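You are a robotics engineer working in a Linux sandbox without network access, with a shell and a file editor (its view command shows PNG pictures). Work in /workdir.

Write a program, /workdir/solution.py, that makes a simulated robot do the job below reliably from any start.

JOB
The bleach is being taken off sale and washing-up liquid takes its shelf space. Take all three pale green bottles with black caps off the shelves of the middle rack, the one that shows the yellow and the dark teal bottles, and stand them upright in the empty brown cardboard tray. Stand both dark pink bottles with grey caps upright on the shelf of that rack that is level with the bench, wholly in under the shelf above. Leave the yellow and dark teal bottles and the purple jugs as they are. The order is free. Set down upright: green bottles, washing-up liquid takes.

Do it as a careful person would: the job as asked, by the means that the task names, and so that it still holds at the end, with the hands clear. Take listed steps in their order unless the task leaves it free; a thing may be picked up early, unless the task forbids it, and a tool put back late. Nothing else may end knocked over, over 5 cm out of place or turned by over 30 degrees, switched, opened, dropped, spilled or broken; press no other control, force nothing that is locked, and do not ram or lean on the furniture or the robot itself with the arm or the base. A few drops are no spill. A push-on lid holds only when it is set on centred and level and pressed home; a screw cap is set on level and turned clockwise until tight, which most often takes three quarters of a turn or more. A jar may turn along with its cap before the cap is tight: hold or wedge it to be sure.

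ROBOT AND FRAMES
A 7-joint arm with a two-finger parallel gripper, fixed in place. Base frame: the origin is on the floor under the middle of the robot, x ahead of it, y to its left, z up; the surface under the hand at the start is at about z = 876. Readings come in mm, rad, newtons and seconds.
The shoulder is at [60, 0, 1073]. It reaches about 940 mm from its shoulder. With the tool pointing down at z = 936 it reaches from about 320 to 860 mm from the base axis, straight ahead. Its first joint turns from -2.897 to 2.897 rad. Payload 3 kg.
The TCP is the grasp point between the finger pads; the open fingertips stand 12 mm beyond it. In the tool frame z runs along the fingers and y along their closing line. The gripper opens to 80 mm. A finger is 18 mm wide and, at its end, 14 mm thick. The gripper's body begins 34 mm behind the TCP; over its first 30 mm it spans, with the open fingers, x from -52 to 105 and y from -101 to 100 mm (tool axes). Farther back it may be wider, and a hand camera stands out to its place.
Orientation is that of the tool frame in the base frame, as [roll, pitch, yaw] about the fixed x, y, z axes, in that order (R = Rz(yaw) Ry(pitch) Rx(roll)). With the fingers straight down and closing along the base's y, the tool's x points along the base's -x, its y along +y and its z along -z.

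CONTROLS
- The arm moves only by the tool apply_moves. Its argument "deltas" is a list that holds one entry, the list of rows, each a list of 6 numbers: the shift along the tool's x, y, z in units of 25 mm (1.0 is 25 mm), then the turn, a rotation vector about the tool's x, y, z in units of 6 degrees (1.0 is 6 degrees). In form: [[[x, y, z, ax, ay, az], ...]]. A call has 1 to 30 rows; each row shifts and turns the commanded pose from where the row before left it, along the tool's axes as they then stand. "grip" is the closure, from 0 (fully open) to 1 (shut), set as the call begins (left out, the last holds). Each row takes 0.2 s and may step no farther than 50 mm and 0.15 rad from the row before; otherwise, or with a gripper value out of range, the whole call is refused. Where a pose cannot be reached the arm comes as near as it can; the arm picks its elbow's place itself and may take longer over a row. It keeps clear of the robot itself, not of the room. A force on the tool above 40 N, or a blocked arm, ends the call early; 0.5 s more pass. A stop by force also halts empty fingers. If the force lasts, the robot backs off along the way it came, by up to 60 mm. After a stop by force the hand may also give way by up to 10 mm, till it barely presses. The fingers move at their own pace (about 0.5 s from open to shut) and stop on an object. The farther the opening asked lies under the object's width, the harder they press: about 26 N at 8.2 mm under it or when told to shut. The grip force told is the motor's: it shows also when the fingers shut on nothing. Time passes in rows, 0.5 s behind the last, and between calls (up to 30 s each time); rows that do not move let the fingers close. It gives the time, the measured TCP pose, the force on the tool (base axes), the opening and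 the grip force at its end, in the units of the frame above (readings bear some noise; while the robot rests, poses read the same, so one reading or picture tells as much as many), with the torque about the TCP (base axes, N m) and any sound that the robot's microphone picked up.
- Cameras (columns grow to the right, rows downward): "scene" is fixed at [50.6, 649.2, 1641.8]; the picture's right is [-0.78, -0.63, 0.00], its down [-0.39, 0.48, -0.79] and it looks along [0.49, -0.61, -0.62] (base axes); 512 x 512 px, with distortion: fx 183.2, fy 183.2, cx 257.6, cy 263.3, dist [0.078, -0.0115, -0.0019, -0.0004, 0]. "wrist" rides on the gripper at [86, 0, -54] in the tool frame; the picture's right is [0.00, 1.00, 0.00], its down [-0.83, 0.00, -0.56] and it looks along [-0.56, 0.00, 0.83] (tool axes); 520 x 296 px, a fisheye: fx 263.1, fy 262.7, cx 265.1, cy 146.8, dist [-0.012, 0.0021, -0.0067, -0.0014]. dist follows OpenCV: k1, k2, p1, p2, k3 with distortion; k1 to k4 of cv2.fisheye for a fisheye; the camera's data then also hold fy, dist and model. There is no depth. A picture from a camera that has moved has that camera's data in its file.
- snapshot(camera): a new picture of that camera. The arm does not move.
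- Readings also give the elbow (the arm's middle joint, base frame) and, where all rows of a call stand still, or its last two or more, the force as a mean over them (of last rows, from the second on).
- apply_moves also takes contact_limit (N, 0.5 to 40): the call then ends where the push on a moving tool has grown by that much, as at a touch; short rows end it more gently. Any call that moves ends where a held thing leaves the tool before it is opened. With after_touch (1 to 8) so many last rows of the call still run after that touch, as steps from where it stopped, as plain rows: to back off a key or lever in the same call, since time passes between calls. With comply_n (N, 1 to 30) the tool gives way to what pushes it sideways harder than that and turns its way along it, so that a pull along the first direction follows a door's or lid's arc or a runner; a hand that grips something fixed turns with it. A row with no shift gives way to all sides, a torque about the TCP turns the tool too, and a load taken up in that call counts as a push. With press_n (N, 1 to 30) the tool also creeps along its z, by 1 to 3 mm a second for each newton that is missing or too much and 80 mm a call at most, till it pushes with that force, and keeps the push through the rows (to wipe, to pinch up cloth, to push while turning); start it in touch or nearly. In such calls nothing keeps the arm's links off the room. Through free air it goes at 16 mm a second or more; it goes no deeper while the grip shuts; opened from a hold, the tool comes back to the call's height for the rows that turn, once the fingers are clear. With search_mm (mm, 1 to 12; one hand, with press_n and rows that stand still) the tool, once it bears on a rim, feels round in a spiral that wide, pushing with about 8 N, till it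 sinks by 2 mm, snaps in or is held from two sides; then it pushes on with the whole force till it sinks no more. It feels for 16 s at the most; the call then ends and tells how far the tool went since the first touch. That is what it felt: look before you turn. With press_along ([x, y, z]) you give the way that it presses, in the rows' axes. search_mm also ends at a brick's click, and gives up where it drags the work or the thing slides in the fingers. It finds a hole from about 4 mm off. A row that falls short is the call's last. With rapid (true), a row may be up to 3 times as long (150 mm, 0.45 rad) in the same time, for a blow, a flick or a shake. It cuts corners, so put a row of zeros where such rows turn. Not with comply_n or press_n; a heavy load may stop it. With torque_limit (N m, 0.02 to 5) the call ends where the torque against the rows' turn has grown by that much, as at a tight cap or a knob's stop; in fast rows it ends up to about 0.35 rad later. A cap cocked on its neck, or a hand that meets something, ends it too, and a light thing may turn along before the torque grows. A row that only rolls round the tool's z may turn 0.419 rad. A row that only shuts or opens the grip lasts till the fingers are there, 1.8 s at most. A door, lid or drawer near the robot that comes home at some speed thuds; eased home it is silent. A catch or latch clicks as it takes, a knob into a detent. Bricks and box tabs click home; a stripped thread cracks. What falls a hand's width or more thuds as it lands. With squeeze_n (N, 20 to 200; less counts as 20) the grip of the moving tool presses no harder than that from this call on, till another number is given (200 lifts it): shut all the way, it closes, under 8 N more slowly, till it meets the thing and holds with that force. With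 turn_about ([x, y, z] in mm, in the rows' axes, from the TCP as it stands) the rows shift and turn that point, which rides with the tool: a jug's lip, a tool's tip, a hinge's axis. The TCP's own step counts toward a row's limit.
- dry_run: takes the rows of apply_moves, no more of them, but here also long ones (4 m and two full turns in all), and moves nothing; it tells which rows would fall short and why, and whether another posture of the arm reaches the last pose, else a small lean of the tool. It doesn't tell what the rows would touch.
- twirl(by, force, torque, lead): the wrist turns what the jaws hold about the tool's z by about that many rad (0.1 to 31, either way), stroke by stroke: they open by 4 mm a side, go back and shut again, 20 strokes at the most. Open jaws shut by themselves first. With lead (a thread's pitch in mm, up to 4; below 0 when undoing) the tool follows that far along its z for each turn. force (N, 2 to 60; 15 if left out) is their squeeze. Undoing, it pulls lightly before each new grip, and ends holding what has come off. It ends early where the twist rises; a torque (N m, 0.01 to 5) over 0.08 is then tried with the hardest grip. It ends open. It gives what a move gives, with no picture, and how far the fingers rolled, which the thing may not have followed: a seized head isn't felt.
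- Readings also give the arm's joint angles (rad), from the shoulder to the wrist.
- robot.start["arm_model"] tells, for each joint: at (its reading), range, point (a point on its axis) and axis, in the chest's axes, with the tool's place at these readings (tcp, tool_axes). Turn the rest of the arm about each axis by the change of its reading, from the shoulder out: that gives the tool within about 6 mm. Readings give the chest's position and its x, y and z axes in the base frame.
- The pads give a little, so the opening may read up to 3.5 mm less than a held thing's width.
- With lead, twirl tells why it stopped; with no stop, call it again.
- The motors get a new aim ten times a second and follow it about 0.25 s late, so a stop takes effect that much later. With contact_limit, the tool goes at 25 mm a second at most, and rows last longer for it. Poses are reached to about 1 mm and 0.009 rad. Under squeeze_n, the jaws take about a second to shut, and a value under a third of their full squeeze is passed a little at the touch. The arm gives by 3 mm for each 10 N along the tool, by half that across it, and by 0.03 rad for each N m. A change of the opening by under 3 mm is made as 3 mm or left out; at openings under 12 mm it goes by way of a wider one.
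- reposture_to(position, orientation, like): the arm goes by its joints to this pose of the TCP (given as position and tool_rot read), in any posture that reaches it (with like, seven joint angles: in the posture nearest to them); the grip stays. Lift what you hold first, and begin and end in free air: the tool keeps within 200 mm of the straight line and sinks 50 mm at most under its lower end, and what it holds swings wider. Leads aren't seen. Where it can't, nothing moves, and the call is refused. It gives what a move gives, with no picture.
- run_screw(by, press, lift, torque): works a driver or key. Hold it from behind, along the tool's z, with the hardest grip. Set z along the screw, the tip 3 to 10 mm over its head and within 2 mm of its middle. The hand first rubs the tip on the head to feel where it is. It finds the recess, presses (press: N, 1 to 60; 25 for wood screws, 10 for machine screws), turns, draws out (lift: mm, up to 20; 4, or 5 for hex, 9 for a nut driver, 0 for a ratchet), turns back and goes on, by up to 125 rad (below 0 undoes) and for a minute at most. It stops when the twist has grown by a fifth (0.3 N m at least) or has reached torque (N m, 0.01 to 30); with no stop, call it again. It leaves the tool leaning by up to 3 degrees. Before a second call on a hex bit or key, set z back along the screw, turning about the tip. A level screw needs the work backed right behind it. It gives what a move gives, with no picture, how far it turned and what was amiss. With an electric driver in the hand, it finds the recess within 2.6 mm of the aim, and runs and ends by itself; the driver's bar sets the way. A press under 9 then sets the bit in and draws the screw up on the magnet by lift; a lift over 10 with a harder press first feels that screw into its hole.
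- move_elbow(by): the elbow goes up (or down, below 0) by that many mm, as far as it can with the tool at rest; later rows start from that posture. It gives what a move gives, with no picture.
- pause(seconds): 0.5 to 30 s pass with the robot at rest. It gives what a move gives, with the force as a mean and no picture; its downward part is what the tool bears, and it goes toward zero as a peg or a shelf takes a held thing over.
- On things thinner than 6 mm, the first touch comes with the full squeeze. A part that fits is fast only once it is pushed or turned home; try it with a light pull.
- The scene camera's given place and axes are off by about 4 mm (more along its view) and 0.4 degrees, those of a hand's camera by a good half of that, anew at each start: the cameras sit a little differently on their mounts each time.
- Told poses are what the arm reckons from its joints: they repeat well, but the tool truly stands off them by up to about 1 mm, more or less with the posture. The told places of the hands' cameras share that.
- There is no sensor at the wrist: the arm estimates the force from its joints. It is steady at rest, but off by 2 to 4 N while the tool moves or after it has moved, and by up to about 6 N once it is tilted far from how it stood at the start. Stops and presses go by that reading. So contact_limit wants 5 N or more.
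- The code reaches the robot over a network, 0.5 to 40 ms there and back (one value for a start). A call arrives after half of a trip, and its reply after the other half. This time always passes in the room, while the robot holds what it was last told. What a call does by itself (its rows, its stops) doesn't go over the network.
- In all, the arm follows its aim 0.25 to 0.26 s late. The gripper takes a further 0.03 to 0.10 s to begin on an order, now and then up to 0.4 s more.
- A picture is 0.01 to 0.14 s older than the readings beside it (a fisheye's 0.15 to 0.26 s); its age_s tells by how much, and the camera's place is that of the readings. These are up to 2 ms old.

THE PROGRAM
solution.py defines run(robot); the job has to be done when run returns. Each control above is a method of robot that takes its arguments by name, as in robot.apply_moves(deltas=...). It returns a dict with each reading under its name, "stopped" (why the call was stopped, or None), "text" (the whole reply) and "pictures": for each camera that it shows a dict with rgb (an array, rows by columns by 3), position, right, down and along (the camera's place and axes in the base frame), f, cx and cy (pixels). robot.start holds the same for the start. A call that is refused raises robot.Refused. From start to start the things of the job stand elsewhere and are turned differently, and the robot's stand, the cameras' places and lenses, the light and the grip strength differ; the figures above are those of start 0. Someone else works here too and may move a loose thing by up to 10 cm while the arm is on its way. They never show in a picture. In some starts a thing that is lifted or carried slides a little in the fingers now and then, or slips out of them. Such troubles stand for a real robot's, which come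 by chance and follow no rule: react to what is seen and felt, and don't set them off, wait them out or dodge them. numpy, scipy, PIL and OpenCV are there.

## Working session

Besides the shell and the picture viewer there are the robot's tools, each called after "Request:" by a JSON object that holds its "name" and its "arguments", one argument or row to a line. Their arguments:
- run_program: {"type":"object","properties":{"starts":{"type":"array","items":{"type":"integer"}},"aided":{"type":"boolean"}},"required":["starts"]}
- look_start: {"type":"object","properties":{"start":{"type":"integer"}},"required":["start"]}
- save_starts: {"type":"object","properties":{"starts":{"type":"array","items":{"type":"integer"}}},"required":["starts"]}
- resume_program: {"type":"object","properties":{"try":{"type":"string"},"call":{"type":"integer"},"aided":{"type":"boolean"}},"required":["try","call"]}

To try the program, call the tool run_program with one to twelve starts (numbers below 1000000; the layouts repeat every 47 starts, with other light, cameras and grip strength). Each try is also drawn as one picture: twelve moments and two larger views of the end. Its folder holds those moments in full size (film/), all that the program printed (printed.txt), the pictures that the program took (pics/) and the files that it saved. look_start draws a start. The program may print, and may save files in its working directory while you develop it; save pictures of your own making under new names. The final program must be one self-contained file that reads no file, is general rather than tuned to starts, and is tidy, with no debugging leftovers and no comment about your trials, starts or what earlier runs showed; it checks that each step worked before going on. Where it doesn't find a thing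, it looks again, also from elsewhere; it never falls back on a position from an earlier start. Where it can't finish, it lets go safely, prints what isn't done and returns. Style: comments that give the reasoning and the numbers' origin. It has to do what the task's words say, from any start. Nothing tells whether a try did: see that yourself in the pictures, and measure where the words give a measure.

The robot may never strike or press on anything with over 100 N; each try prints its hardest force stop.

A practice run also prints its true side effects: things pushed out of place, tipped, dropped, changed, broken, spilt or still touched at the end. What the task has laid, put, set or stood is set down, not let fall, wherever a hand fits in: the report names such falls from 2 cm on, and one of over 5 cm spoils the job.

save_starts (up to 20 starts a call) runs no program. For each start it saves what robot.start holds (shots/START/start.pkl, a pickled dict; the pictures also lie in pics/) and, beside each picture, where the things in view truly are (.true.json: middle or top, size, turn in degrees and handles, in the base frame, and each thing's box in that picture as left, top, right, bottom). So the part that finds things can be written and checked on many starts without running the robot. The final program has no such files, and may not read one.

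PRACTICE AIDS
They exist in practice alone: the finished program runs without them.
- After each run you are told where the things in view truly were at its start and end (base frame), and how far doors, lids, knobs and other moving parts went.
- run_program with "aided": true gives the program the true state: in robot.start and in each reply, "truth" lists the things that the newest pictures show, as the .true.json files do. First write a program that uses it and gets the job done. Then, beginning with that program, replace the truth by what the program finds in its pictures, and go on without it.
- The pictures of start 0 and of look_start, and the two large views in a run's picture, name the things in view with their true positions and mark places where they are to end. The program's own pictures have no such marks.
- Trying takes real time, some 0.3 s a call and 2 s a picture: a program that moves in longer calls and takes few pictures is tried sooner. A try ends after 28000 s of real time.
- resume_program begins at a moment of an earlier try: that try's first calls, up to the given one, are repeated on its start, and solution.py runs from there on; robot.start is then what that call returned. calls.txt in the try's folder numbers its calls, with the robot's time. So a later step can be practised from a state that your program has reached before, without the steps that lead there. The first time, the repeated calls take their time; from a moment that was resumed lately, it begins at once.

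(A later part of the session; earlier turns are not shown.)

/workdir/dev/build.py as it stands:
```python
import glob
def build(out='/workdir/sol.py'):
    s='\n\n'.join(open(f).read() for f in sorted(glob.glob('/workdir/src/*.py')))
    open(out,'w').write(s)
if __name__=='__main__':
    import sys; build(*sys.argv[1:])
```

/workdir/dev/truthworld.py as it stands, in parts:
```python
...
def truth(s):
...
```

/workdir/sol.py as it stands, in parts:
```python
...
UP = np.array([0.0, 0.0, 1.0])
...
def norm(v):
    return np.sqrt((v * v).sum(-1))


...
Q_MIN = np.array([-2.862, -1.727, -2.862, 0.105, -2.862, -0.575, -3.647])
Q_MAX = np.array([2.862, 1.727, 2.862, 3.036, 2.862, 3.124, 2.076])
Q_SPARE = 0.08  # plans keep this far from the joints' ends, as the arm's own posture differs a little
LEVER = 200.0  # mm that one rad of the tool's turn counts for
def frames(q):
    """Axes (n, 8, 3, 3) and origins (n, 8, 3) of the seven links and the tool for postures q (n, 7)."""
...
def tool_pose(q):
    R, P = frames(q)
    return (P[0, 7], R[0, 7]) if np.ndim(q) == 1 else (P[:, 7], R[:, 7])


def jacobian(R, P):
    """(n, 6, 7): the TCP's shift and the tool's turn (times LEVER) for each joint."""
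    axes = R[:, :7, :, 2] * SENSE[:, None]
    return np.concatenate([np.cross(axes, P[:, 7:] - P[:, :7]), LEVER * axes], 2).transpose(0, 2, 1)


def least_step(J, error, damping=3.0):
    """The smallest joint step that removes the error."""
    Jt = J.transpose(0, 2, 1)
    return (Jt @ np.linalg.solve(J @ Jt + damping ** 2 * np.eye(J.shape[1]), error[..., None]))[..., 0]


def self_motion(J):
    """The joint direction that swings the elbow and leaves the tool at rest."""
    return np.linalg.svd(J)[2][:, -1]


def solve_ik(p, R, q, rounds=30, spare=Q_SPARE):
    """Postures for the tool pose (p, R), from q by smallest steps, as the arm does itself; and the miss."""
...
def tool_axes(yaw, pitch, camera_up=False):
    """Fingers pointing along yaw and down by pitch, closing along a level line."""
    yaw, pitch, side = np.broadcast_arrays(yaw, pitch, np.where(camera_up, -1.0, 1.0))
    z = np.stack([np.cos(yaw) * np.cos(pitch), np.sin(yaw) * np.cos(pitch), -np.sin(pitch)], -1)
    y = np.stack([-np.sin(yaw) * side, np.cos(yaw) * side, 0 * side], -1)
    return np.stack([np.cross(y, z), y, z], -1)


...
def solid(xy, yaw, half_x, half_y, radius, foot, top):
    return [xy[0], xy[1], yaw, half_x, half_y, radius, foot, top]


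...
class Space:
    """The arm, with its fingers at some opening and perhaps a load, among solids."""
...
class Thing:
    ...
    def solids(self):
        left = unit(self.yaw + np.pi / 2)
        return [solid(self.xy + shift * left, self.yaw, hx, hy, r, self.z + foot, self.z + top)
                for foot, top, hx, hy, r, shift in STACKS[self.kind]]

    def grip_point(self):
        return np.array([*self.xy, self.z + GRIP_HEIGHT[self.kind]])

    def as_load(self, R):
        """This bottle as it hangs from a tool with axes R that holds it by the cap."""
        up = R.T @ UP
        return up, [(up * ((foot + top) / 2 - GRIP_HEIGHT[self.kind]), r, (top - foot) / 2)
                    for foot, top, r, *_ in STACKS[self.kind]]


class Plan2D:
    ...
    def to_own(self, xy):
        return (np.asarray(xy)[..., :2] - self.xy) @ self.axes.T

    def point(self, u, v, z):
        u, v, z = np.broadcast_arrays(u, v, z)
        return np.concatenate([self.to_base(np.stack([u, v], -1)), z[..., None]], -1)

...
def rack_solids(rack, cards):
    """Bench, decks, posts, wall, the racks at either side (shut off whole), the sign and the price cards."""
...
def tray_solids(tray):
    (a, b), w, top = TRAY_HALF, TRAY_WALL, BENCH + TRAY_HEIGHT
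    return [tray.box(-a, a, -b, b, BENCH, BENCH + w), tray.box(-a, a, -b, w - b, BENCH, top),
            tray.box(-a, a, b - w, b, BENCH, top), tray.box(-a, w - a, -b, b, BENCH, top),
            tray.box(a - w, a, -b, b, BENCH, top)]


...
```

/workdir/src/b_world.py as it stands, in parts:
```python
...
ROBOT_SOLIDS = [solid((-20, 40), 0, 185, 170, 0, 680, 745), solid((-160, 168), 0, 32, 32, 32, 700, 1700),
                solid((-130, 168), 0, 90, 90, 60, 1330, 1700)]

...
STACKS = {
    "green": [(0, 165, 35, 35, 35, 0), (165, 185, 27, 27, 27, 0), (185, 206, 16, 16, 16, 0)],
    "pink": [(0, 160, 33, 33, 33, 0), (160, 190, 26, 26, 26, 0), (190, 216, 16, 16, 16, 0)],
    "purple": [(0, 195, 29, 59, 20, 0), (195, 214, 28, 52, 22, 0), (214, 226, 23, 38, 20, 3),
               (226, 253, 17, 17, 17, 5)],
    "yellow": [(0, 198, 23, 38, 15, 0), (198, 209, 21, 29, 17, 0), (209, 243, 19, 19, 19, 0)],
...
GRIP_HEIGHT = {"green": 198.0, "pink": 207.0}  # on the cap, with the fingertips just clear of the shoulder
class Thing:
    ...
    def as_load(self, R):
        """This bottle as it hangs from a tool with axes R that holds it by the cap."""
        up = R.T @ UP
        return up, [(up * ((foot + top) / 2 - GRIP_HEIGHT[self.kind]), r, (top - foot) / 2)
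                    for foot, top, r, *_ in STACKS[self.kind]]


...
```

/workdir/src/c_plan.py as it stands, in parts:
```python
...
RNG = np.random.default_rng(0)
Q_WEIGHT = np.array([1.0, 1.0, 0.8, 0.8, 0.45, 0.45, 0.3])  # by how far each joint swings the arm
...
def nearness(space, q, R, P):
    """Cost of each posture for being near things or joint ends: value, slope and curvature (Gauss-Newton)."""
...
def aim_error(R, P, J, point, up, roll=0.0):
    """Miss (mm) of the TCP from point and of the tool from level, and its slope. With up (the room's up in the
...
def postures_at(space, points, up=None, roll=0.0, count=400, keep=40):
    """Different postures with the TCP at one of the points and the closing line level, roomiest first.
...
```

```bash
cd /workdir && cat >> src/c_plan.py <<'E'


STEP = 0.022  # weighted rad between a path's postures: 15 mm or so at the hand


def respace(path, step=STEP):
    along = np.concatenate([[0], np.cumsum(norm(np.diff(path, axis=0) * Q_WEIGHT) + 1e-9)])
    at = np.linspace(0, along[-1], max(4, int(along[-1] / step) + 2))
    return np.stack([np.interp(at, along, column) for column in path.T], 1)


def search(space, starts, goals, margin, rounds):
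    """A rough free path from one of the starts to one of the goals: two random trees that grow towards each
    other, a batch of branches at a time."""
    nodes = [np.atleast_2d(starts), np.atleast_2d(goals)]
    parents = [np.full(len(n), -1) for n in nodes]
    places = [tool_pose(n)[0] for n in nodes]
    fractions = np.arange(1, 13)[:, None] / 12

    def nearest(side, q):
        a, b = nodes[side] * Q_WEIGHT, q * Q_WEIGHT
        square = (a * a).sum(1) - 2 * b @ a.T + (b * b).sum(1)[:, None]
        return square.argmin(1), square.min(1)

    def branch(side, i):
        return [] if i < 0 else branch(side, parents[side][i]) + [nodes[side][i]]

    for turn in range(rounds):
        side = turn % 2
        own, other = nodes[side], nodes[1 - side]
        # Some branches head for the other tree, some for anywhere ...
        lures = RNG.integers(len(other), size=40)
        lures[:12] = np.maximum(len(other) - 1 - np.arange(12), 0)
        lures = np.unique(lures)
        lures = lures[np.argsort(nearest(side, other[lures])[1])]
        lures = np.concatenate([lures[:3], RNG.choice(lures, 2)])
        anywhere = np.vstack([RNG.uniform(Q_MIN, Q_MAX, (2, 7)), other[lures[:3]] + RNG.normal(0, 0.6, (3, 7))])
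        targets = np.vstack([other[lures], anywhere])
        roots = nearest(side, targets)[0]
        # ... and some shift and turn the hand from the tree's lonely ends, which is what gets through narrows.
        picks = RNG.integers(len(own), size=30)
        crowd = (norm(places[side][picks, None] - places[side]) < 30).sum(1)
        picks = picks[np.argsort(crowd)[:6]]
        twist = RNG.normal(0, 1, (6, 6)) * [70, 70, 20, 12, 12, 35]
        targets = np.vstack([targets, own[picks] + least_step(jacobian(*frames(own[picks])), twist, 20.0)])
        roots = np.concatenate([roots, picks])

        way = np.clip(targets, Q_MIN + Q_SPARE, Q_MAX - Q_SPARE) - own[roots]
        length = norm(way * Q_WEIGHT) + 1e-9
        way *= np.minimum(1, 12 * STEP / length)[:, None]
        q, level = space.level((own[roots][:, None] + fractions * way[:, None]).reshape(-1, 7), 2)
        free = (level & (space.gap(q, margin + 1) > margin)).reshape(-1, 12)
        q = q.reshape(-1, 12, 7)
        count = np.cumprod(free, 1).sum(1)
        for k in np.flatnonzero((count[:5] == 12) & (length[:5] <= 12 * STEP))[:1]:
            path = np.array(branch(side, roots[k]) + branch(1 - side, lures[k])[::-1])
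            return path[::-1] if side else path
        grown = np.flatnonzero(count > 0)
        if len(grown):
            new = q[grown, np.where(count[grown] == 12, 11, count[grown] * 2 // 3)]
            nodes[side], parents[side] = np.vstack([own, new]), np.concatenate([parents[side], roots[grown]])
            places[side] = np.vstack([places[side], tool_pose(new)[0]])
    return None


def polish(space, path, rounds=36, loose_end=None):
    """Shorten the path and move it away from things. Where it is narrow it is also freed of elbow swings, which
    rows cannot command. With loose_end (a point) the last posture may change but keeps the TCP there."""
    for turn in range(rounds):
        if turn % 9 == 0:
            path = respace(path)
        n = len(path)
        R, P = frames(path)
        J = jacobian(R, P)
        _, g, H = nearness(space, path, R, P)
        g, H = 10 * STEP * g, 10 * STEP * H
        if space.up is not None:
            lean, slope = -np.cross(R[:, 7] @ space.up, UP)[:, :2], J[:, 3:5] / LEVER
            g += 3000 * (lean[:, None] @ slope)[:, 0]
            H += 3000 * slope.transpose(0, 2, 1) @ slope
        if turn % 3 == 0:
            narrow = ndimage.maximum_filter1d(np.clip((32 - space.gap(path)) / 14, 0, 1), 7)
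        swing = self_motion(J[1:] + J[:-1])
        link = (np.diag(Q_WEIGHT ** 2 + 0.1)
                + (1.5 + 25 * narrow[1:, None, None]) * swing[:, :, None] * swing[:, None]) / STEP
        pull = (link @ np.diff(path, axis=0)[..., None])[..., 0]
        g[1:] += pull
        g[:-1] -= pull
        H[1:] += link
        H[:-1] += link
        H += 0.25 * np.eye(7)
        H[0] += 1e9 * np.eye(7)
        if loose_end is None:
            H[-1] += 1e9 * np.eye(7)
        else:
            error, slope = aim_error(R[-1:], P[-1:], J[-1:], loose_end, space.up)
            g[-1] += 5 * error[0] @ slope[0]
            H[-1] += 5 * slope[0].T @ slope[0]
        band = np.zeros((27, 7 * n))
        for i in range(7):
            for j in range(7):
                band[13 + i - j, j::7] = H[:, i, j]
                band[6 + i - j, 7 + j::7] = band[20 + i - j, j:-7:7] = -link[:, i, j]
        step = -solve_banded((13, 13), band, g.ravel()).reshape(n, 7)
        limit = 0.08 if turn < rounds - 6 else 0.015
        step *= min(0.8, limit / (norm(step * Q_WEIGHT).max() + 1e-9))
        path = path + step
    return path


def least_gap(space, path):
    """The clearance along a path; below zero if it runs into a joint's end."""
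    if (path < Q_MIN + 0.02).any() or (path > Q_MAX - 0.02).any():
        return -1.0
    return space.gap(respace(path, STEP / 3)).min()


def find_path(space, starts, goals, rounds=500, wanted=8.0, loose_end=None):
    """A smooth path with the wanted clearance, or with nearly as much as its ends have; else None."""
    starts, goals = np.atleast_2d(starts), np.atleast_2d(goals)
    margin = min(wanted, space.gap(starts).max() - 1.5, space.gap(goals).max() - 1.5)
    starts, goals = starts[space.gap(starts) > margin], goals[space.gap(goals) > margin]
    for _ in range(2):
        rough = search(space, starts, goals, margin, rounds)
        if rough is None:
            return None
        path = polish(space, rough, loose_end=loose_end)
        if least_gap(space, path) > margin - 1.5:
            return path
    return None
E
cat > src/e_hand.py <<'E'
# ------------------------------------------------------------------ driving the arm
class Trouble(Exception):
    """A step did not go as planned."""


class Lost(Trouble):
    """The load has left the fingers."""


class Arm:
    def __init__(self, robot):
        self.robot, self.holding = robot, None
        self.read(robot.start)

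    def read(self, reply):
        self.q, self.p = np.array(reply["joint angles"]), np.array(reply["position"])
        self.R = Rot.from_euler("xyz", reply["tool_rot"]).as_matrix()
        self.width, self.force = reply["grip_width"], np.array(reply["wrist_force"])
        return reply

    def rows(self, points, axes, **options):
        """One call through these tool poses. Counting from the measured pose makes up for the arm's sag."""
        p, R = np.vstack([self.p, points]), np.concatenate([self.R[None], axes])
        back = R[:-1].transpose(0, 2, 1)
        shift = (back @ np.diff(p, axis=0)[..., None])[..., 0] / 25
        turn = Rot.from_matrix(back @ R[1:]).as_rotvec() / np.radians(6)
        return self.read(self.robot.apply_moves(deltas=[np.hstack([shift, turn]).tolist()], **options))

    def shift(self, by, step, **options):
        n = int(np.clip(np.ceil(norm(by) / step), 1, 30))
        return self.rows(self.p + np.arange(1, n + 1)[:, None] / n * by, np.repeat(self.R[None], n, 0), **options)

    def grip(self, opening):
        self.read(self.robot.apply_moves(deltas=[[[0.0] * 6] * 2], grip=float(1 - opening / 80)))

    def check(self, reply):
        if self.holding and self.width < 20:
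            raise Lost(f"the {self.holding} bottle slipped out of the fingers")
        if reply["stopped"]:
            raise Trouble(f"the arm was stopped ({reply['stopped']})")

    def swing_elbow(self, q):
        """To posture q, which has the tool where it is, in small steps so that the tool stays in place."""
        start = self.q
        p, R = tool_pose(q)
        for f in np.linspace(0, 1, int(np.abs(q - start).max() / 0.3) + 2)[1:]:
            like = solve_ik(p, R, start + f * (q - start), spare=0.02)[0][0]
            try:
                self.check(self.read(self.robot.reposture_to(
                    position=p.tolist(), orientation=Rot.from_matrix(R).as_euler("xyz").tolist(), like=like.tolist())))
            except self.robot.Refused as why:
                raise Trouble(f"the elbow could not be swung ({why})")

    def foresee(self, space, path, room):
        """How many postures of the path rows alone will follow, with the elbow going its own way."""
        q, own = self.q, []
        for planned, p, R in zip(path, *tool_pose(path)):
            q, miss = solve_ik(p, R, q, 6, spare=0.04)
            if miss[0] > 1.0 or np.abs(q[0] - planned).max() > 0.5:
                break
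            own.append(q[0])
        if not own:
            return 0
        return int(np.cumprod(space.gap(np.array(own)) > np.minimum(room[:len(own)] - 2.5, 18)).sum())

    def follow(self, space, path):
        """Drive along a path: by rows as far as they keep to it, then the elbow is put right where there is room."""
        path = respace(path, STEP / 2)
        room = space.gap(path)
        at, swung = 0, False
        while at < len(path) - 1:
            end = at + self.foresee(space, path[at + 1:], room[at + 1:])
            if end < len(path) - 1:
                if not swung and np.abs(self.q - path[at]).max() > 0.06 and room[at] >= min(room[at:end + 1].max(), 20):
                    self.swing_elbow(path[at])
                    swung = True
                    continue
                if end == at:
                    raise Trouble("the arm cannot keep to its path")
                roomy = room[at + 1:end + 1] >= min(room[at + 1:end + 1].max(), 20)
                end = at + 1 + np.flatnonzero(roomy)[-1]
            at, swung = at + self.glide(path[at:end + 1], room[at:end + 1]), False

    def glide(self, path, room):
        """One call along as much of the path as fits in it; returns how many postures that was. The arm lags
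        0.25 s and cuts corners, so rows are short where it is narrow."""
        p, R = tool_pose(path)
        pace = np.clip(0.9 * ndimage.minimum_filter1d(room, 7), 7, 30 if self.holding else 38)[1:]
        turn = Rot.from_matrix(R[:-1].transpose(0, 2, 1) @ R[1:]).magnitude()
        rows = np.cumsum(np.max([norm(np.diff(p, axis=0)), 330 * turn, 220 * np.abs(np.diff(path, axis=0)).max(1)], 0)
                         / pace + 1e-6)
        count = max(1, int((rows < 27).sum()))
        n = int(np.ceil(rows[count - 1])) + 2
        ramp = np.minimum(1, np.minimum(np.arange(n) + 1, n - np.arange(n)) / 3)  # the bottle must not swing
        at = np.interp(np.cumsum(ramp) / ramp.sum() * rows[count - 1], np.r_[0, rows], np.arange(len(path)))
        p, R = tool_pose(np.stack([np.interp(at, np.arange(len(path)), column) for column in path.T], 1))
        self.check(self.rows(p, R))
        if norm(self.p - p[-1]) > 6:
            raise Trouble("the arm fell short of its path")
        return count
E
python3 dev/build.py; cat > dev/t_path.py <<'E'
from truthworld import *
import time
for s in map(int,sys.argv[1:]):
    d,rack,goods,green,pink,tray,cards,clutter=truth(s)
    q0=np.array(d['joint angles'])
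    for g in green:
        t0=time.time()
        base=rack_solids(rack,cards)+tray_solids(tray)+clutter+[x for t in goods+green+pink if t is not g for x in t.solids()]
        sp=Space(base+[solid(g.xy,0,35,35,35,g.z,g.z+165),solid(g.xy,0,16,16,16,g.z,g.z+206)],66)
        q,gap,_=postures_at(sp,g.grip_point()); t1=time.time()
        if not len(q) or gap.max()<3: print(s,'none'); continue
        qg=q[np.argmax(gap>=min(gap.max(),10))]
        path=find_path(sp,q0,qg); t2=time.time()
        p,R=tool_pose(qg); sc=Space(base,31,g.as_load(R))
        ql=solve_ik(p+[0,0,14],R,qg)[0]
        pts=tray.point([-90,-90,90,90,0,0],[-45,45,45,-45,45,-45],876+4+198+14)
        qp,gp,w=postures_at(sc,pts,sc.up); t3=time.time()
        ok=gp>8
        carry=find_path(sc,ql,qp[ok]) if ok.any() else None; t4=time.time()
        print(s,(rack.to_own(g.xy)).round(),g.z,'gap %.0f'%sp.gap(qg)[0],'app',None if path is None else (len(path),round(least_gap(sp,path),1)),'lift %.0f'%sc.gap(ql)[0],'slots',sorted(set(w[ok].tolist())),'carry',None if carry is None else (len(carry),round(least_gap(sc,carry),1)),np.diff([t0,t1,t2,t3,t4]).round(1),flush=True)
E
export OMP_NUM_THREADS=1; python3 dev/t_path.py 1 4 6 12 21 32
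```

```text
1 [ 171. -471.] 876.0 gap 14 app (133, np.float64(9.3)) lift 13 slots [3, 4, 5] carry (196, np.float64(7.1)) [0.5 0.8 0.3 1. ]
1 [265.  13.] 876.0 gap 14 app (155, np.float64(13.7)) lift 12 slots [0, 1, 3, 4, 5] carry (126, np.float64(12.1)) [0.5 1.  0.3 1. ]
1 [ 66. -23.] 1250.0 gap 14 app (148, np.float64(11.3)) lift 14 slots [0, 1, 3, 4, 5] carry (66, np.float64(14.0)) [0.5 0.4 0.3 0.2]
4 [ 267. -228.] 876.0 gap 14 app (230, np.float64(10.9)) lift 11 slots [4, 5] carry (104, np.float64(8.2)) [0.6 3.5 0.3 1.3]
4 [320. -14.] 876.0 gap 14 app (199, np.float64(12.2)) lift 12 slots [4, 5] carry (130, np.float64(12.2)) [0.5 1.3 0.2 0.5]
4 [166.  34.] 1250.0 gap 14 app (162, np.float64(10.7)) lift 9 slots [4, 5] carry (99, np.float64(9.0)) [0.6 0.7 0.3 0.8]
6 none
6 [222. -12.] 876.0 gap 14 app (142, np.float64(-27.4)) lift 12 slots [4, 5] carry (72, np.float64(12.2)) [0.5 0.4 0.2 0.4]
6 [ 168. -203.] 1250.0 gap 14 app (142, np.float64(-27.4)) lift 12 slots [4, 5] carry (114, np.float64(11.5)) [0.5 0.5 0.2 0.5]
12 [ 225. -254.] 876.0 gap 14 app (269, np.float64(12.3)) lift 0 slots [1, 2, 3, 4, 5] carry (93, np.float64(-1.5)) [0.6 2.8 0.2 0.5]
12 [278. -60.] 876.0 gap 14 app (201, np.float64(7.3)) lift 12 slots [4, 5] carry (183, np.float64(12.1)) [0.5 2.8 0.3 2.2]
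12 [152.  70.] 1250.0 gap 14 app (201, np.float64(13.7)) lift -1 slots [1, 2, 4, 5] carry (126, np.float64(-1.0)) [0.7 1.1 0.3 0.8]
21 [ 198. -341.] 876.0 gap 14 app (221, np.float64(3.3)) lift 3 slots [4, 5] carry (197, np.float64(0.2)) [0.5 1.  0.2 1.2]
21 [213.  66.] 876.0 gap 14 app (177, np.float64(3.3)) lift 14 slots [4, 5] carry (138, np.float64(14.0)) [0.4 0.6 0.2 0.6]
21 [252. -22.] 1250.0 gap 8 app (107, np.float64(3.3)) lift 4 slots [4, 5] carry (94, np.float64(3.6)) [0.6 0.7 0.2 0.6]
32 [ 134. -432.] 876.0 gap 14 app (198, np.float64(8.1)) lift 13 slots [0, 1, 2, 4, 5] carry (114, np.float64(12.9)) [0.5 2.  0.3 0.6]
32 [123.  46.] 876.0 gap 14 app (210, np.float64(13.8)) lift 14 slots [0, 1, 2, 4, 5] carry (102, np.float64(12.5)) [0.5 1.  0.2 0.5]
32 [195. -28.] 1250.0 gap 14 app (203, np.float64(13.7)) lift 12 slots [1, 4, 5] carry (111, np.float64(12.3)) [0.5 0.7 0.3 0.5]
```

```bash
cd /workdir && python3 - <<'E'
s=open('src/b_world.py').read()
s=s.replace("solid((-130, 168), 0, 90, 90, 60, 1330, 1700)]","solid((-160, 168), 0, 50, 50, 50, 1330, 1700)]")
s=s.replace("""        return up, [(up * ((foot + top) / 2 - GRIP_HEIGHT[self.kind]), r, (top - foot) / 2)
                    for foot, top, r, *_ in STACKS[self.kind]]""","""        drums = [(max(foot, 8), top, r) for foot, top, r, *_ in STACKS[self.kind]]  # its foot needs less room
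        return up, [(up * ((foot + top) / 2 - GRIP_HEIGHT[self.kind]), r, (top - foot) / 2) for foot, top, r in drums]""")
open('src/b_world.py','w').write(s)
E
python3 dev/build.py; cat > solution.py <<'E'
import sys,os,pickle
sys.path[:0]=['/workdir/dev','/workdir']
here=os.getcwd(); os.chdir('/workdir')
from truthworld import *
d,rack,goods,green,pink,tray,cards,clutter=truth(6)
os.chdir(here)
def run(robot):
    arm=Arm(robot); log=[]
    g=[g for g in green if abs(g.xy[1])<20][0]
    def snap(c='wrist'):
        r=robot.snapshot(camera=c); log.append(r); return r
    def show(tag):
        r=snap(); t=min([t for t in r['truth'] if t['name']=='bleach bottle'],key=lambda t:norm(np.array(t['centre'][:2])-g.xy))
        print(tag,t['centre'],t['tilt'],t['yaw'],t['foot_top_z'],'w',arm.width,r['grip_force'],'F',arm.force,'M',r['moment'],arm.p,r['clock']); return t
    base=rack_solids(rack,cards)+tray_solids(tray)+clutter+[x for t in goods+green+pink if t is not g for x in t.solids()]
    sp=Space(base+g.solids(),80)
    q,e=solve_ik(np.array([200,480,1400.]),tool_axes(np.radians(-140),.5),RNG.uniform(Q_MIN,Q_MAX,(200,7)),60)
    q=q[(e<1)&(sp.gap(q)>20)]
    arm.follow(sp,find_path(sp,arm.q,q)); snap(); snap('scene')
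    arm.grip(62)
    for roll in (0,15,25,40):
        sp=Space(base+[solid(g.xy,0,35,35,35,g.z,g.z+150),solid(g.xy,0,16,16,16,g.z,g.z+206)],62)
        R=tool_axes(0.1,.3)@Rot.from_euler('z',np.radians(roll)).as_matrix()
        q,e=solve_ik(g.grip_point(),R,RNG.uniform(Q_MIN,Q_MAX,(200,7)),60,spare=.15)
        q=q[(e<1)&(sp.gap(q)>6)]
        path=find_path(sp,arm.q,q); print('path',len(path),least_gap(sp,path))
        arm.follow(sp,path); print(arm.q-path[-1]); show(f'roll {roll} at')
        arm.grip(0); show('shut'); arm.read(robot.pause(seconds=1)); show('wait')
        arm.shift(UP*10,4); show('lift'); arm.read(robot.pause(seconds=2)); show('wait')
        arm.shift(np.array([-40,0,0]),8); show('move');arm.shift(np.array([40,0,0]),8); show('move'); snap('scene')
        r=arm.shift(-UP*14,2,contact_limit=6); print(r['stopped']); show('down')
        arm.grip(62); t=show('open'); g.xy=np.array(t['centre'][:2])
    pickle.dump(log,open('log.pkl','wb'))
E
```

```text
(no output)
```

Request:
{"name": "run_program", "arguments": {
  "starts": [6],
  "aided": true
}}

```text
start 6: the program crashed; ended at 0 s after 0 calls; force stops 0; side effects: none; picture: runs/006_start6/film.png
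truly, at the start (base frame, mm): bleach bottle middle [868.0, -205.0, 976.0], turned -70.0 degrees; tray top [487.0, 55.0, 880.0], turned -68.0 degrees; bleach bottle middle [889.0, 3.0, 976.0], turned -65.0 degrees; bleach bottle middle [835.0, -188.0, 1350.0], turned -86.0 degrees; washing-up liquid bottle middle [350.0, -437.0, 982.0], turned -140.0 degrees; centre rack third shelf top [858.0, 15.0, 876.0], turned -90.0 degrees; washing-up liquid bottle middle [503.0, 427.0, 982.0], turned 83.0 degrees; price card middle [666.0, 231.0, 1583.0], turned -90.0 degrees; bathroom cleaner cap middle [731.0, 116.0, 1475.0], turned -88.0 degrees; toilet cleaner cap middle [722.0, 275.0, 1444.0], turned -93.0 degrees; bathroom cleaner bottle middle [731.0, 116.0, 1363.0], turned -88.0 degrees
truly, at the end (base frame, mm): bleach bottle middle [868.0, -205.0, 976.0], turned -70.0 degrees; tray top [487.0, 55.0, 880.0], turned -68.0 degrees; bleach bottle middle [889.0, 3.0, 976.0], turned -65.0 degrees; bleach bottle middle [835.0, -188.0, 1350.0], turned -86.0 degrees; washing-up liquid bottle middle [350.0, -437.0, 982.0], turned -140.0 degrees; centre rack third shelf top [858.0, 15.0, 876.0], turned -90.0 degrees; washing-up liquid bottle middle [503.0, 427.0, 982.0], turned 83.0 degrees; price card middle [666.0, 231.0, 1583.0], turned -90.0 degrees; bathroom cleaner cap middle [731.0, 116.0, 1475.0], turned -88.0 degrees; toilet cleaner cap middle [722.0, 275.0, 1444.0], turned -93.0 degrees; bathroom cleaner bottle middle [731.0, 116.0, 1363.0], turned -88.0 degrees
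Traceback (most recent call last):
  File "solution.py", line 19, in run
    arm.follow(sp,find_path(sp,arm.q,q)); snap(); snap('scene')
                  ~~~~~~~~~^^^^^^^^^^^^
  File "/workdir/sol.py", line 506, in find_path
    margin = min(wanted, space.gap(starts).max() - 1.5, space.gap(goals).max() - 1.5)
                                                        ~~~~~~~~~^^^^^^^
  File "/workdir/sol.py", line 194, in gap
    n, _, _, d = self.near(C, within)
                 ~~~~~~~~~^^^^^^^^^^^
  File "/workdir/sol.py", line 177, in near
    low, high = (C - self.reach).min((0, 1)) - within, (C + self.reach).max((0, 1)) + within
                ~~~~~~~~~~~~~~~~~~~~^^^^^^^^
ValueError: zero-size array to reduction operation minimum which has no identity
```

```bash
cd /workdir && ls -la . src dev runs && cat src/a_arm.py
```

```text
.:
total 80
drwxr-xr-x  9 agent agent  4096 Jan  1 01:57 .
drwxr-xr-x 22 root  root   4096 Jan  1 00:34 ..
drwxr-xr-x  2 agent agent  4096 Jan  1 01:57 __pycache__
drwxr-xr-x  3 agent agent  4096 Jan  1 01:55 dev
-rw-r--r--  1 agent agent   781 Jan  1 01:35 mont.py
drwxr-xr-x  2 agent agent  4096 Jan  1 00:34 pics
drwxr-xr-x  6 agent agent  4096 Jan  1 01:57 runs
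drwxr-xr-x 38 agent agent  4096 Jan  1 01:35 shots
-rw-r--r--  1 agent agent 30904 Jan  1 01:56 sol.py
-rw-r--r--  1 agent agent  2004 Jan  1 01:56 solution.py
drwxr-xr-x  2 agent agent  4096 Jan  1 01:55 src
drwxr-xr-x  3 agent agent  4096 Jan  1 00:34 start0
-rw-r--r--  1 agent agent  1449 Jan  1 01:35 tab.py

dev:
total 9028
drwxr-xr-x 3 agent agent    4096 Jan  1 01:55 .
drwxr-xr-x 9 agent agent    4096 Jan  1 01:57 ..
drwxr-xr-x 2 agent agent    4096 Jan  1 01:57 __pycache__
-rw-r--r-- 1 agent agent     217 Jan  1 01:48 build.py
-rw-r--r-- 1 agent agent    1916 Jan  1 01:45 cam.py
-rw-r--r-- 1 agent agent    2066 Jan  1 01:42 ex.py
-rw-r--r-- 1 agent agent    1652 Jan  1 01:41 kin.py
-rw-r--r-- 1 agent agent     699 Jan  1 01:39 kin0.py
-rw-r--r-- 1 agent agent 9194866 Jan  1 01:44 log5.pkl
-rw-r--r-- 1 agent agent     847 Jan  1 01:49 t_grasp.py
-rw-r--r-- 1 agent agent    1311 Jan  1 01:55 t_path.py
-rw-r--r-- 1 agent agent     987 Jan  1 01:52 t_roll.py
-rw-r--r-- 1 agent agent    1277 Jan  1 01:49 truthworld.py

runs:
total 24
drwxr-xr-x 6 agent agent 4096 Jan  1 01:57 .
drwxr-xr-x 9 agent agent 4096 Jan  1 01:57 ..
drwxr-xr-x 4 agent agent 4096 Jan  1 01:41 003_start6
drwxr-xr-x 4 agent agent 4096 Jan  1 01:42 004_start6
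drwxr-xr-x 4 agent agent 4096 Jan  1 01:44 005_start6
drwxr-xr-x 4 agent agent 4096 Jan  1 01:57 006_start6

src:
total 48
drwxr-xr-x 2 agent agent  4096 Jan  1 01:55 .
drwxr-xr-x 9 agent agent  4096 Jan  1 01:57 ..
-rw-r--r-- 1 agent agent  5108 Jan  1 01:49 a_arm.py
-rw-r--r-- 1 agent agent 10439 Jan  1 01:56 b_world.py
-rw-r--r-- 1 agent agent 10286 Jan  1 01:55 c_plan.py
-rw-r--r-- 1 agent agent  5065 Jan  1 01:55 e_hand.py
import cv2
import numpy as np
from scipy import ndimage
from scipy.linalg import solve_banded
from scipy.spatial.transform import Rotation as Rot

UP = np.array([0.0, 0.0, 1.0])


def unit(angle):
    return np.array([np.cos(angle), np.sin(angle)])


def norm(v):
    return np.sqrt((v * v).sum(-1))


# ------------------------------------------------------------------ the arm
# Link lengths and twists (modified Denavit-Hartenberg; mm, quarter turns), the joints' senses, zeros and
# ranges, all as robot.start["arm_model"] tells them.
SHOULDER = np.array([60.0, 0.0, 1073.0])
LINKS = [(0, 0, 0), (0, 0, -1), (0, 316, 1), (82.5, 0, 1), (-82.5, 384, -1), (0, 0, 1), (88, 0, 1)]
TOOL_LENGTH = 207.0
SENSE = np.array([1, 1, 1, -1, 1, -1, 1.0])
ZERO = np.array([0, 0, 0, 0, 0, np.pi, np.pi])
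Q_MIN = np.array([-2.862, -1.727, -2.862, 0.105, -2.862, -0.575, -3.647])
Q_MAX = np.array([2.862, 1.727, 2.862, 3.036, 2.862, 3.124, 2.076])
Q_SPARE = 0.08  # plans keep this far from the joints' ends, as the arm's own posture differs a little
LEVER = 200.0  # mm that one rad of the tool's turn counts for


def frames(q):
    """Axes (n, 8, 3, 3) and origins (n, 8, 3) of the seven links and the tool for postures q (n, 7)."""
    t = np.atleast_2d(q) * SENSE + ZERO
    c, s = np.cos(t)[..., None], np.sin(t)[..., None]
    R, P = np.empty((len(t), 8, 3, 3)), np.empty((len(t), 8, 3))
    (x, y, z), p = np.eye(3), SHOULDER
    for i, (a, d, twist) in enumerate(LINKS):
        if twist:
            y, z = twist * z, -twist * y
        p = p + a * x + d * z
        x, y = c[:, i] * x + s[:, i] * y, c[:, i] * y - s[:, i] * x
        R[:, i, :, 0], R[:, i, :, 1], R[:, i, :, 2], P[:, i] = x, y, z, p
    R[:, 7], P[:, 7] = R[:, 6], p + TOOL_LENGTH * z
    return R, P


def tool_pose(q):
    R, P = frames(q)
    return (P[0, 7], R[0, 7]) if np.ndim(q) == 1 else (P[:, 7], R[:, 7])


def jacobian(R, P):
    """(n, 6, 7): the TCP's shift and the tool's turn (times LEVER) for each joint."""
    axes = R[:, :7, :, 2] * SENSE[:, None]
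    return np.concatenate([np.cross(axes, P[:, 7:] - P[:, :7]), LEVER * axes], 2).transpose(0, 2, 1)


def least_step(J, error, damping=3.0):
    """The smallest joint step that removes the error."""
    Jt = J.transpose(0, 2, 1)
    return (Jt @ np.linalg.solve(J @ Jt + damping ** 2 * np.eye(J.shape[1]), error[..., None]))[..., 0]


def self_motion(J):
    """The joint direction that swings the elbow and leaves the tool at rest."""
    return np.linalg.svd(J)[2][:, -1]


def solve_ik(p, R, q, rounds=30, spare=Q_SPARE):
    """Postures for the tool pose (p, R), from q by smallest steps, as the arm does itself; and the miss."""
    q = np.atleast_2d(q)
    for _ in range(rounds):
        F, P = frames(q)
        turn = Rot.from_matrix(R @ F[:, 7].transpose(0, 2, 1)).as_rotvec()
        error = np.concatenate([p - P[:, 7], LEVER * turn], 1)
        if np.abs(error).max() < 0.05:
            break
        step = least_step(jacobian(F, P), error)
        step *= 0.5 / np.maximum(0.5, np.abs(step).max(1, keepdims=True))
        q = np.clip(q + step, Q_MIN + spare, Q_MAX - spare)
    return q, norm(error)


def tool_axes(yaw, pitch, camera_up=False):
    """Fingers pointing along yaw and down by pitch, closing along a level line."""
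    yaw, pitch, side = np.broadcast_arrays(yaw, pitch, np.where(camera_up, -1.0, 1.0))
    z = np.stack([np.cos(yaw) * np.cos(pitch), np.sin(yaw) * np.cos(pitch), -np.sin(pitch)], -1)
    y = np.stack([-np.sin(yaw) * side, np.cos(yaw) * side, 0 * side], -1)
    return np.stack([np.cross(y, z), y, z], -1)


# Balls (x, y, z, radius) that cover each link in its own axes. Those of the upper arm and forearm are 6 mm
# oversize, because the elbow's place is only foreseen, not commanded.
ARM_BALLS = {
    0: [(0, -75, 0, 62), (0, -25, 0, 62), (0, -35, -65, 62), (0, 0, -130, 66), (0, 0, -190, 72)],
    1: [(0, 0, 75, 62), (0, 0, 25, 62), (0, -65, 35, 62), (0, -125, 5, 64), (0, -175, 0, 64)],
    2: [(0, 0, -95, 66), (30, 25, -55, 64), (82, 58, 0, 62), (82, 20, 0, 62)],
    3: [(0, 0, 20, 62), (0, 0, 58, 62), (-45, 40, 30, 64), (-82, 95, 0, 66)],
    4: [(0, 0, -230, 64), (0, 30, -190, 58), (0, 65, -155, 44), (0, 82, -115, 40), (0, 90, -75, 41),
        (0, 90, -40, 45), (0, 82, 0, 55), (0, 40, 0, 57)],
    5: [(0, 0, 6, 53), (45, 8, 4, 52), (88, 43, 0, 52), (88, 10, 0, 49), (88, -20, 0, 49)],
    6: [(0, 0, 55, 48), (0, 0, 80, 48), (0, -42, 84, 29), (0, -64, 86, 25)],
}
# The hand in the tool's axes: its body (y within 101, from 34 mm behind the TCP), the block on its -x side
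# (out to 52), and the camera with its stalk (out to 105 and more).
HAND_BALLS = ([(0, y, -56, 24) for y in (-78, -52, -26, 0, 26, 52, 78)]
              + [(0, y, -84, 30) for y in (-73, -44, -15, 15, 44, 73)]
              + [(x, y, -46, 13) for x in (-8, 8) for y in (-89, 89)]
              + [(-40, y, z, 17) for y in (-14, 14) for z in (-52, -72)]
              + [(0, 85, -112, 16), (42, 0, -92, 15), (64, 0, -80, 15), (88, 0, -58, 25)])
FINGER_BALLS = [(8, 3, 11), (11, -13, 12), (14, -28, 14)]  # out from the pad's face, z, radius
```

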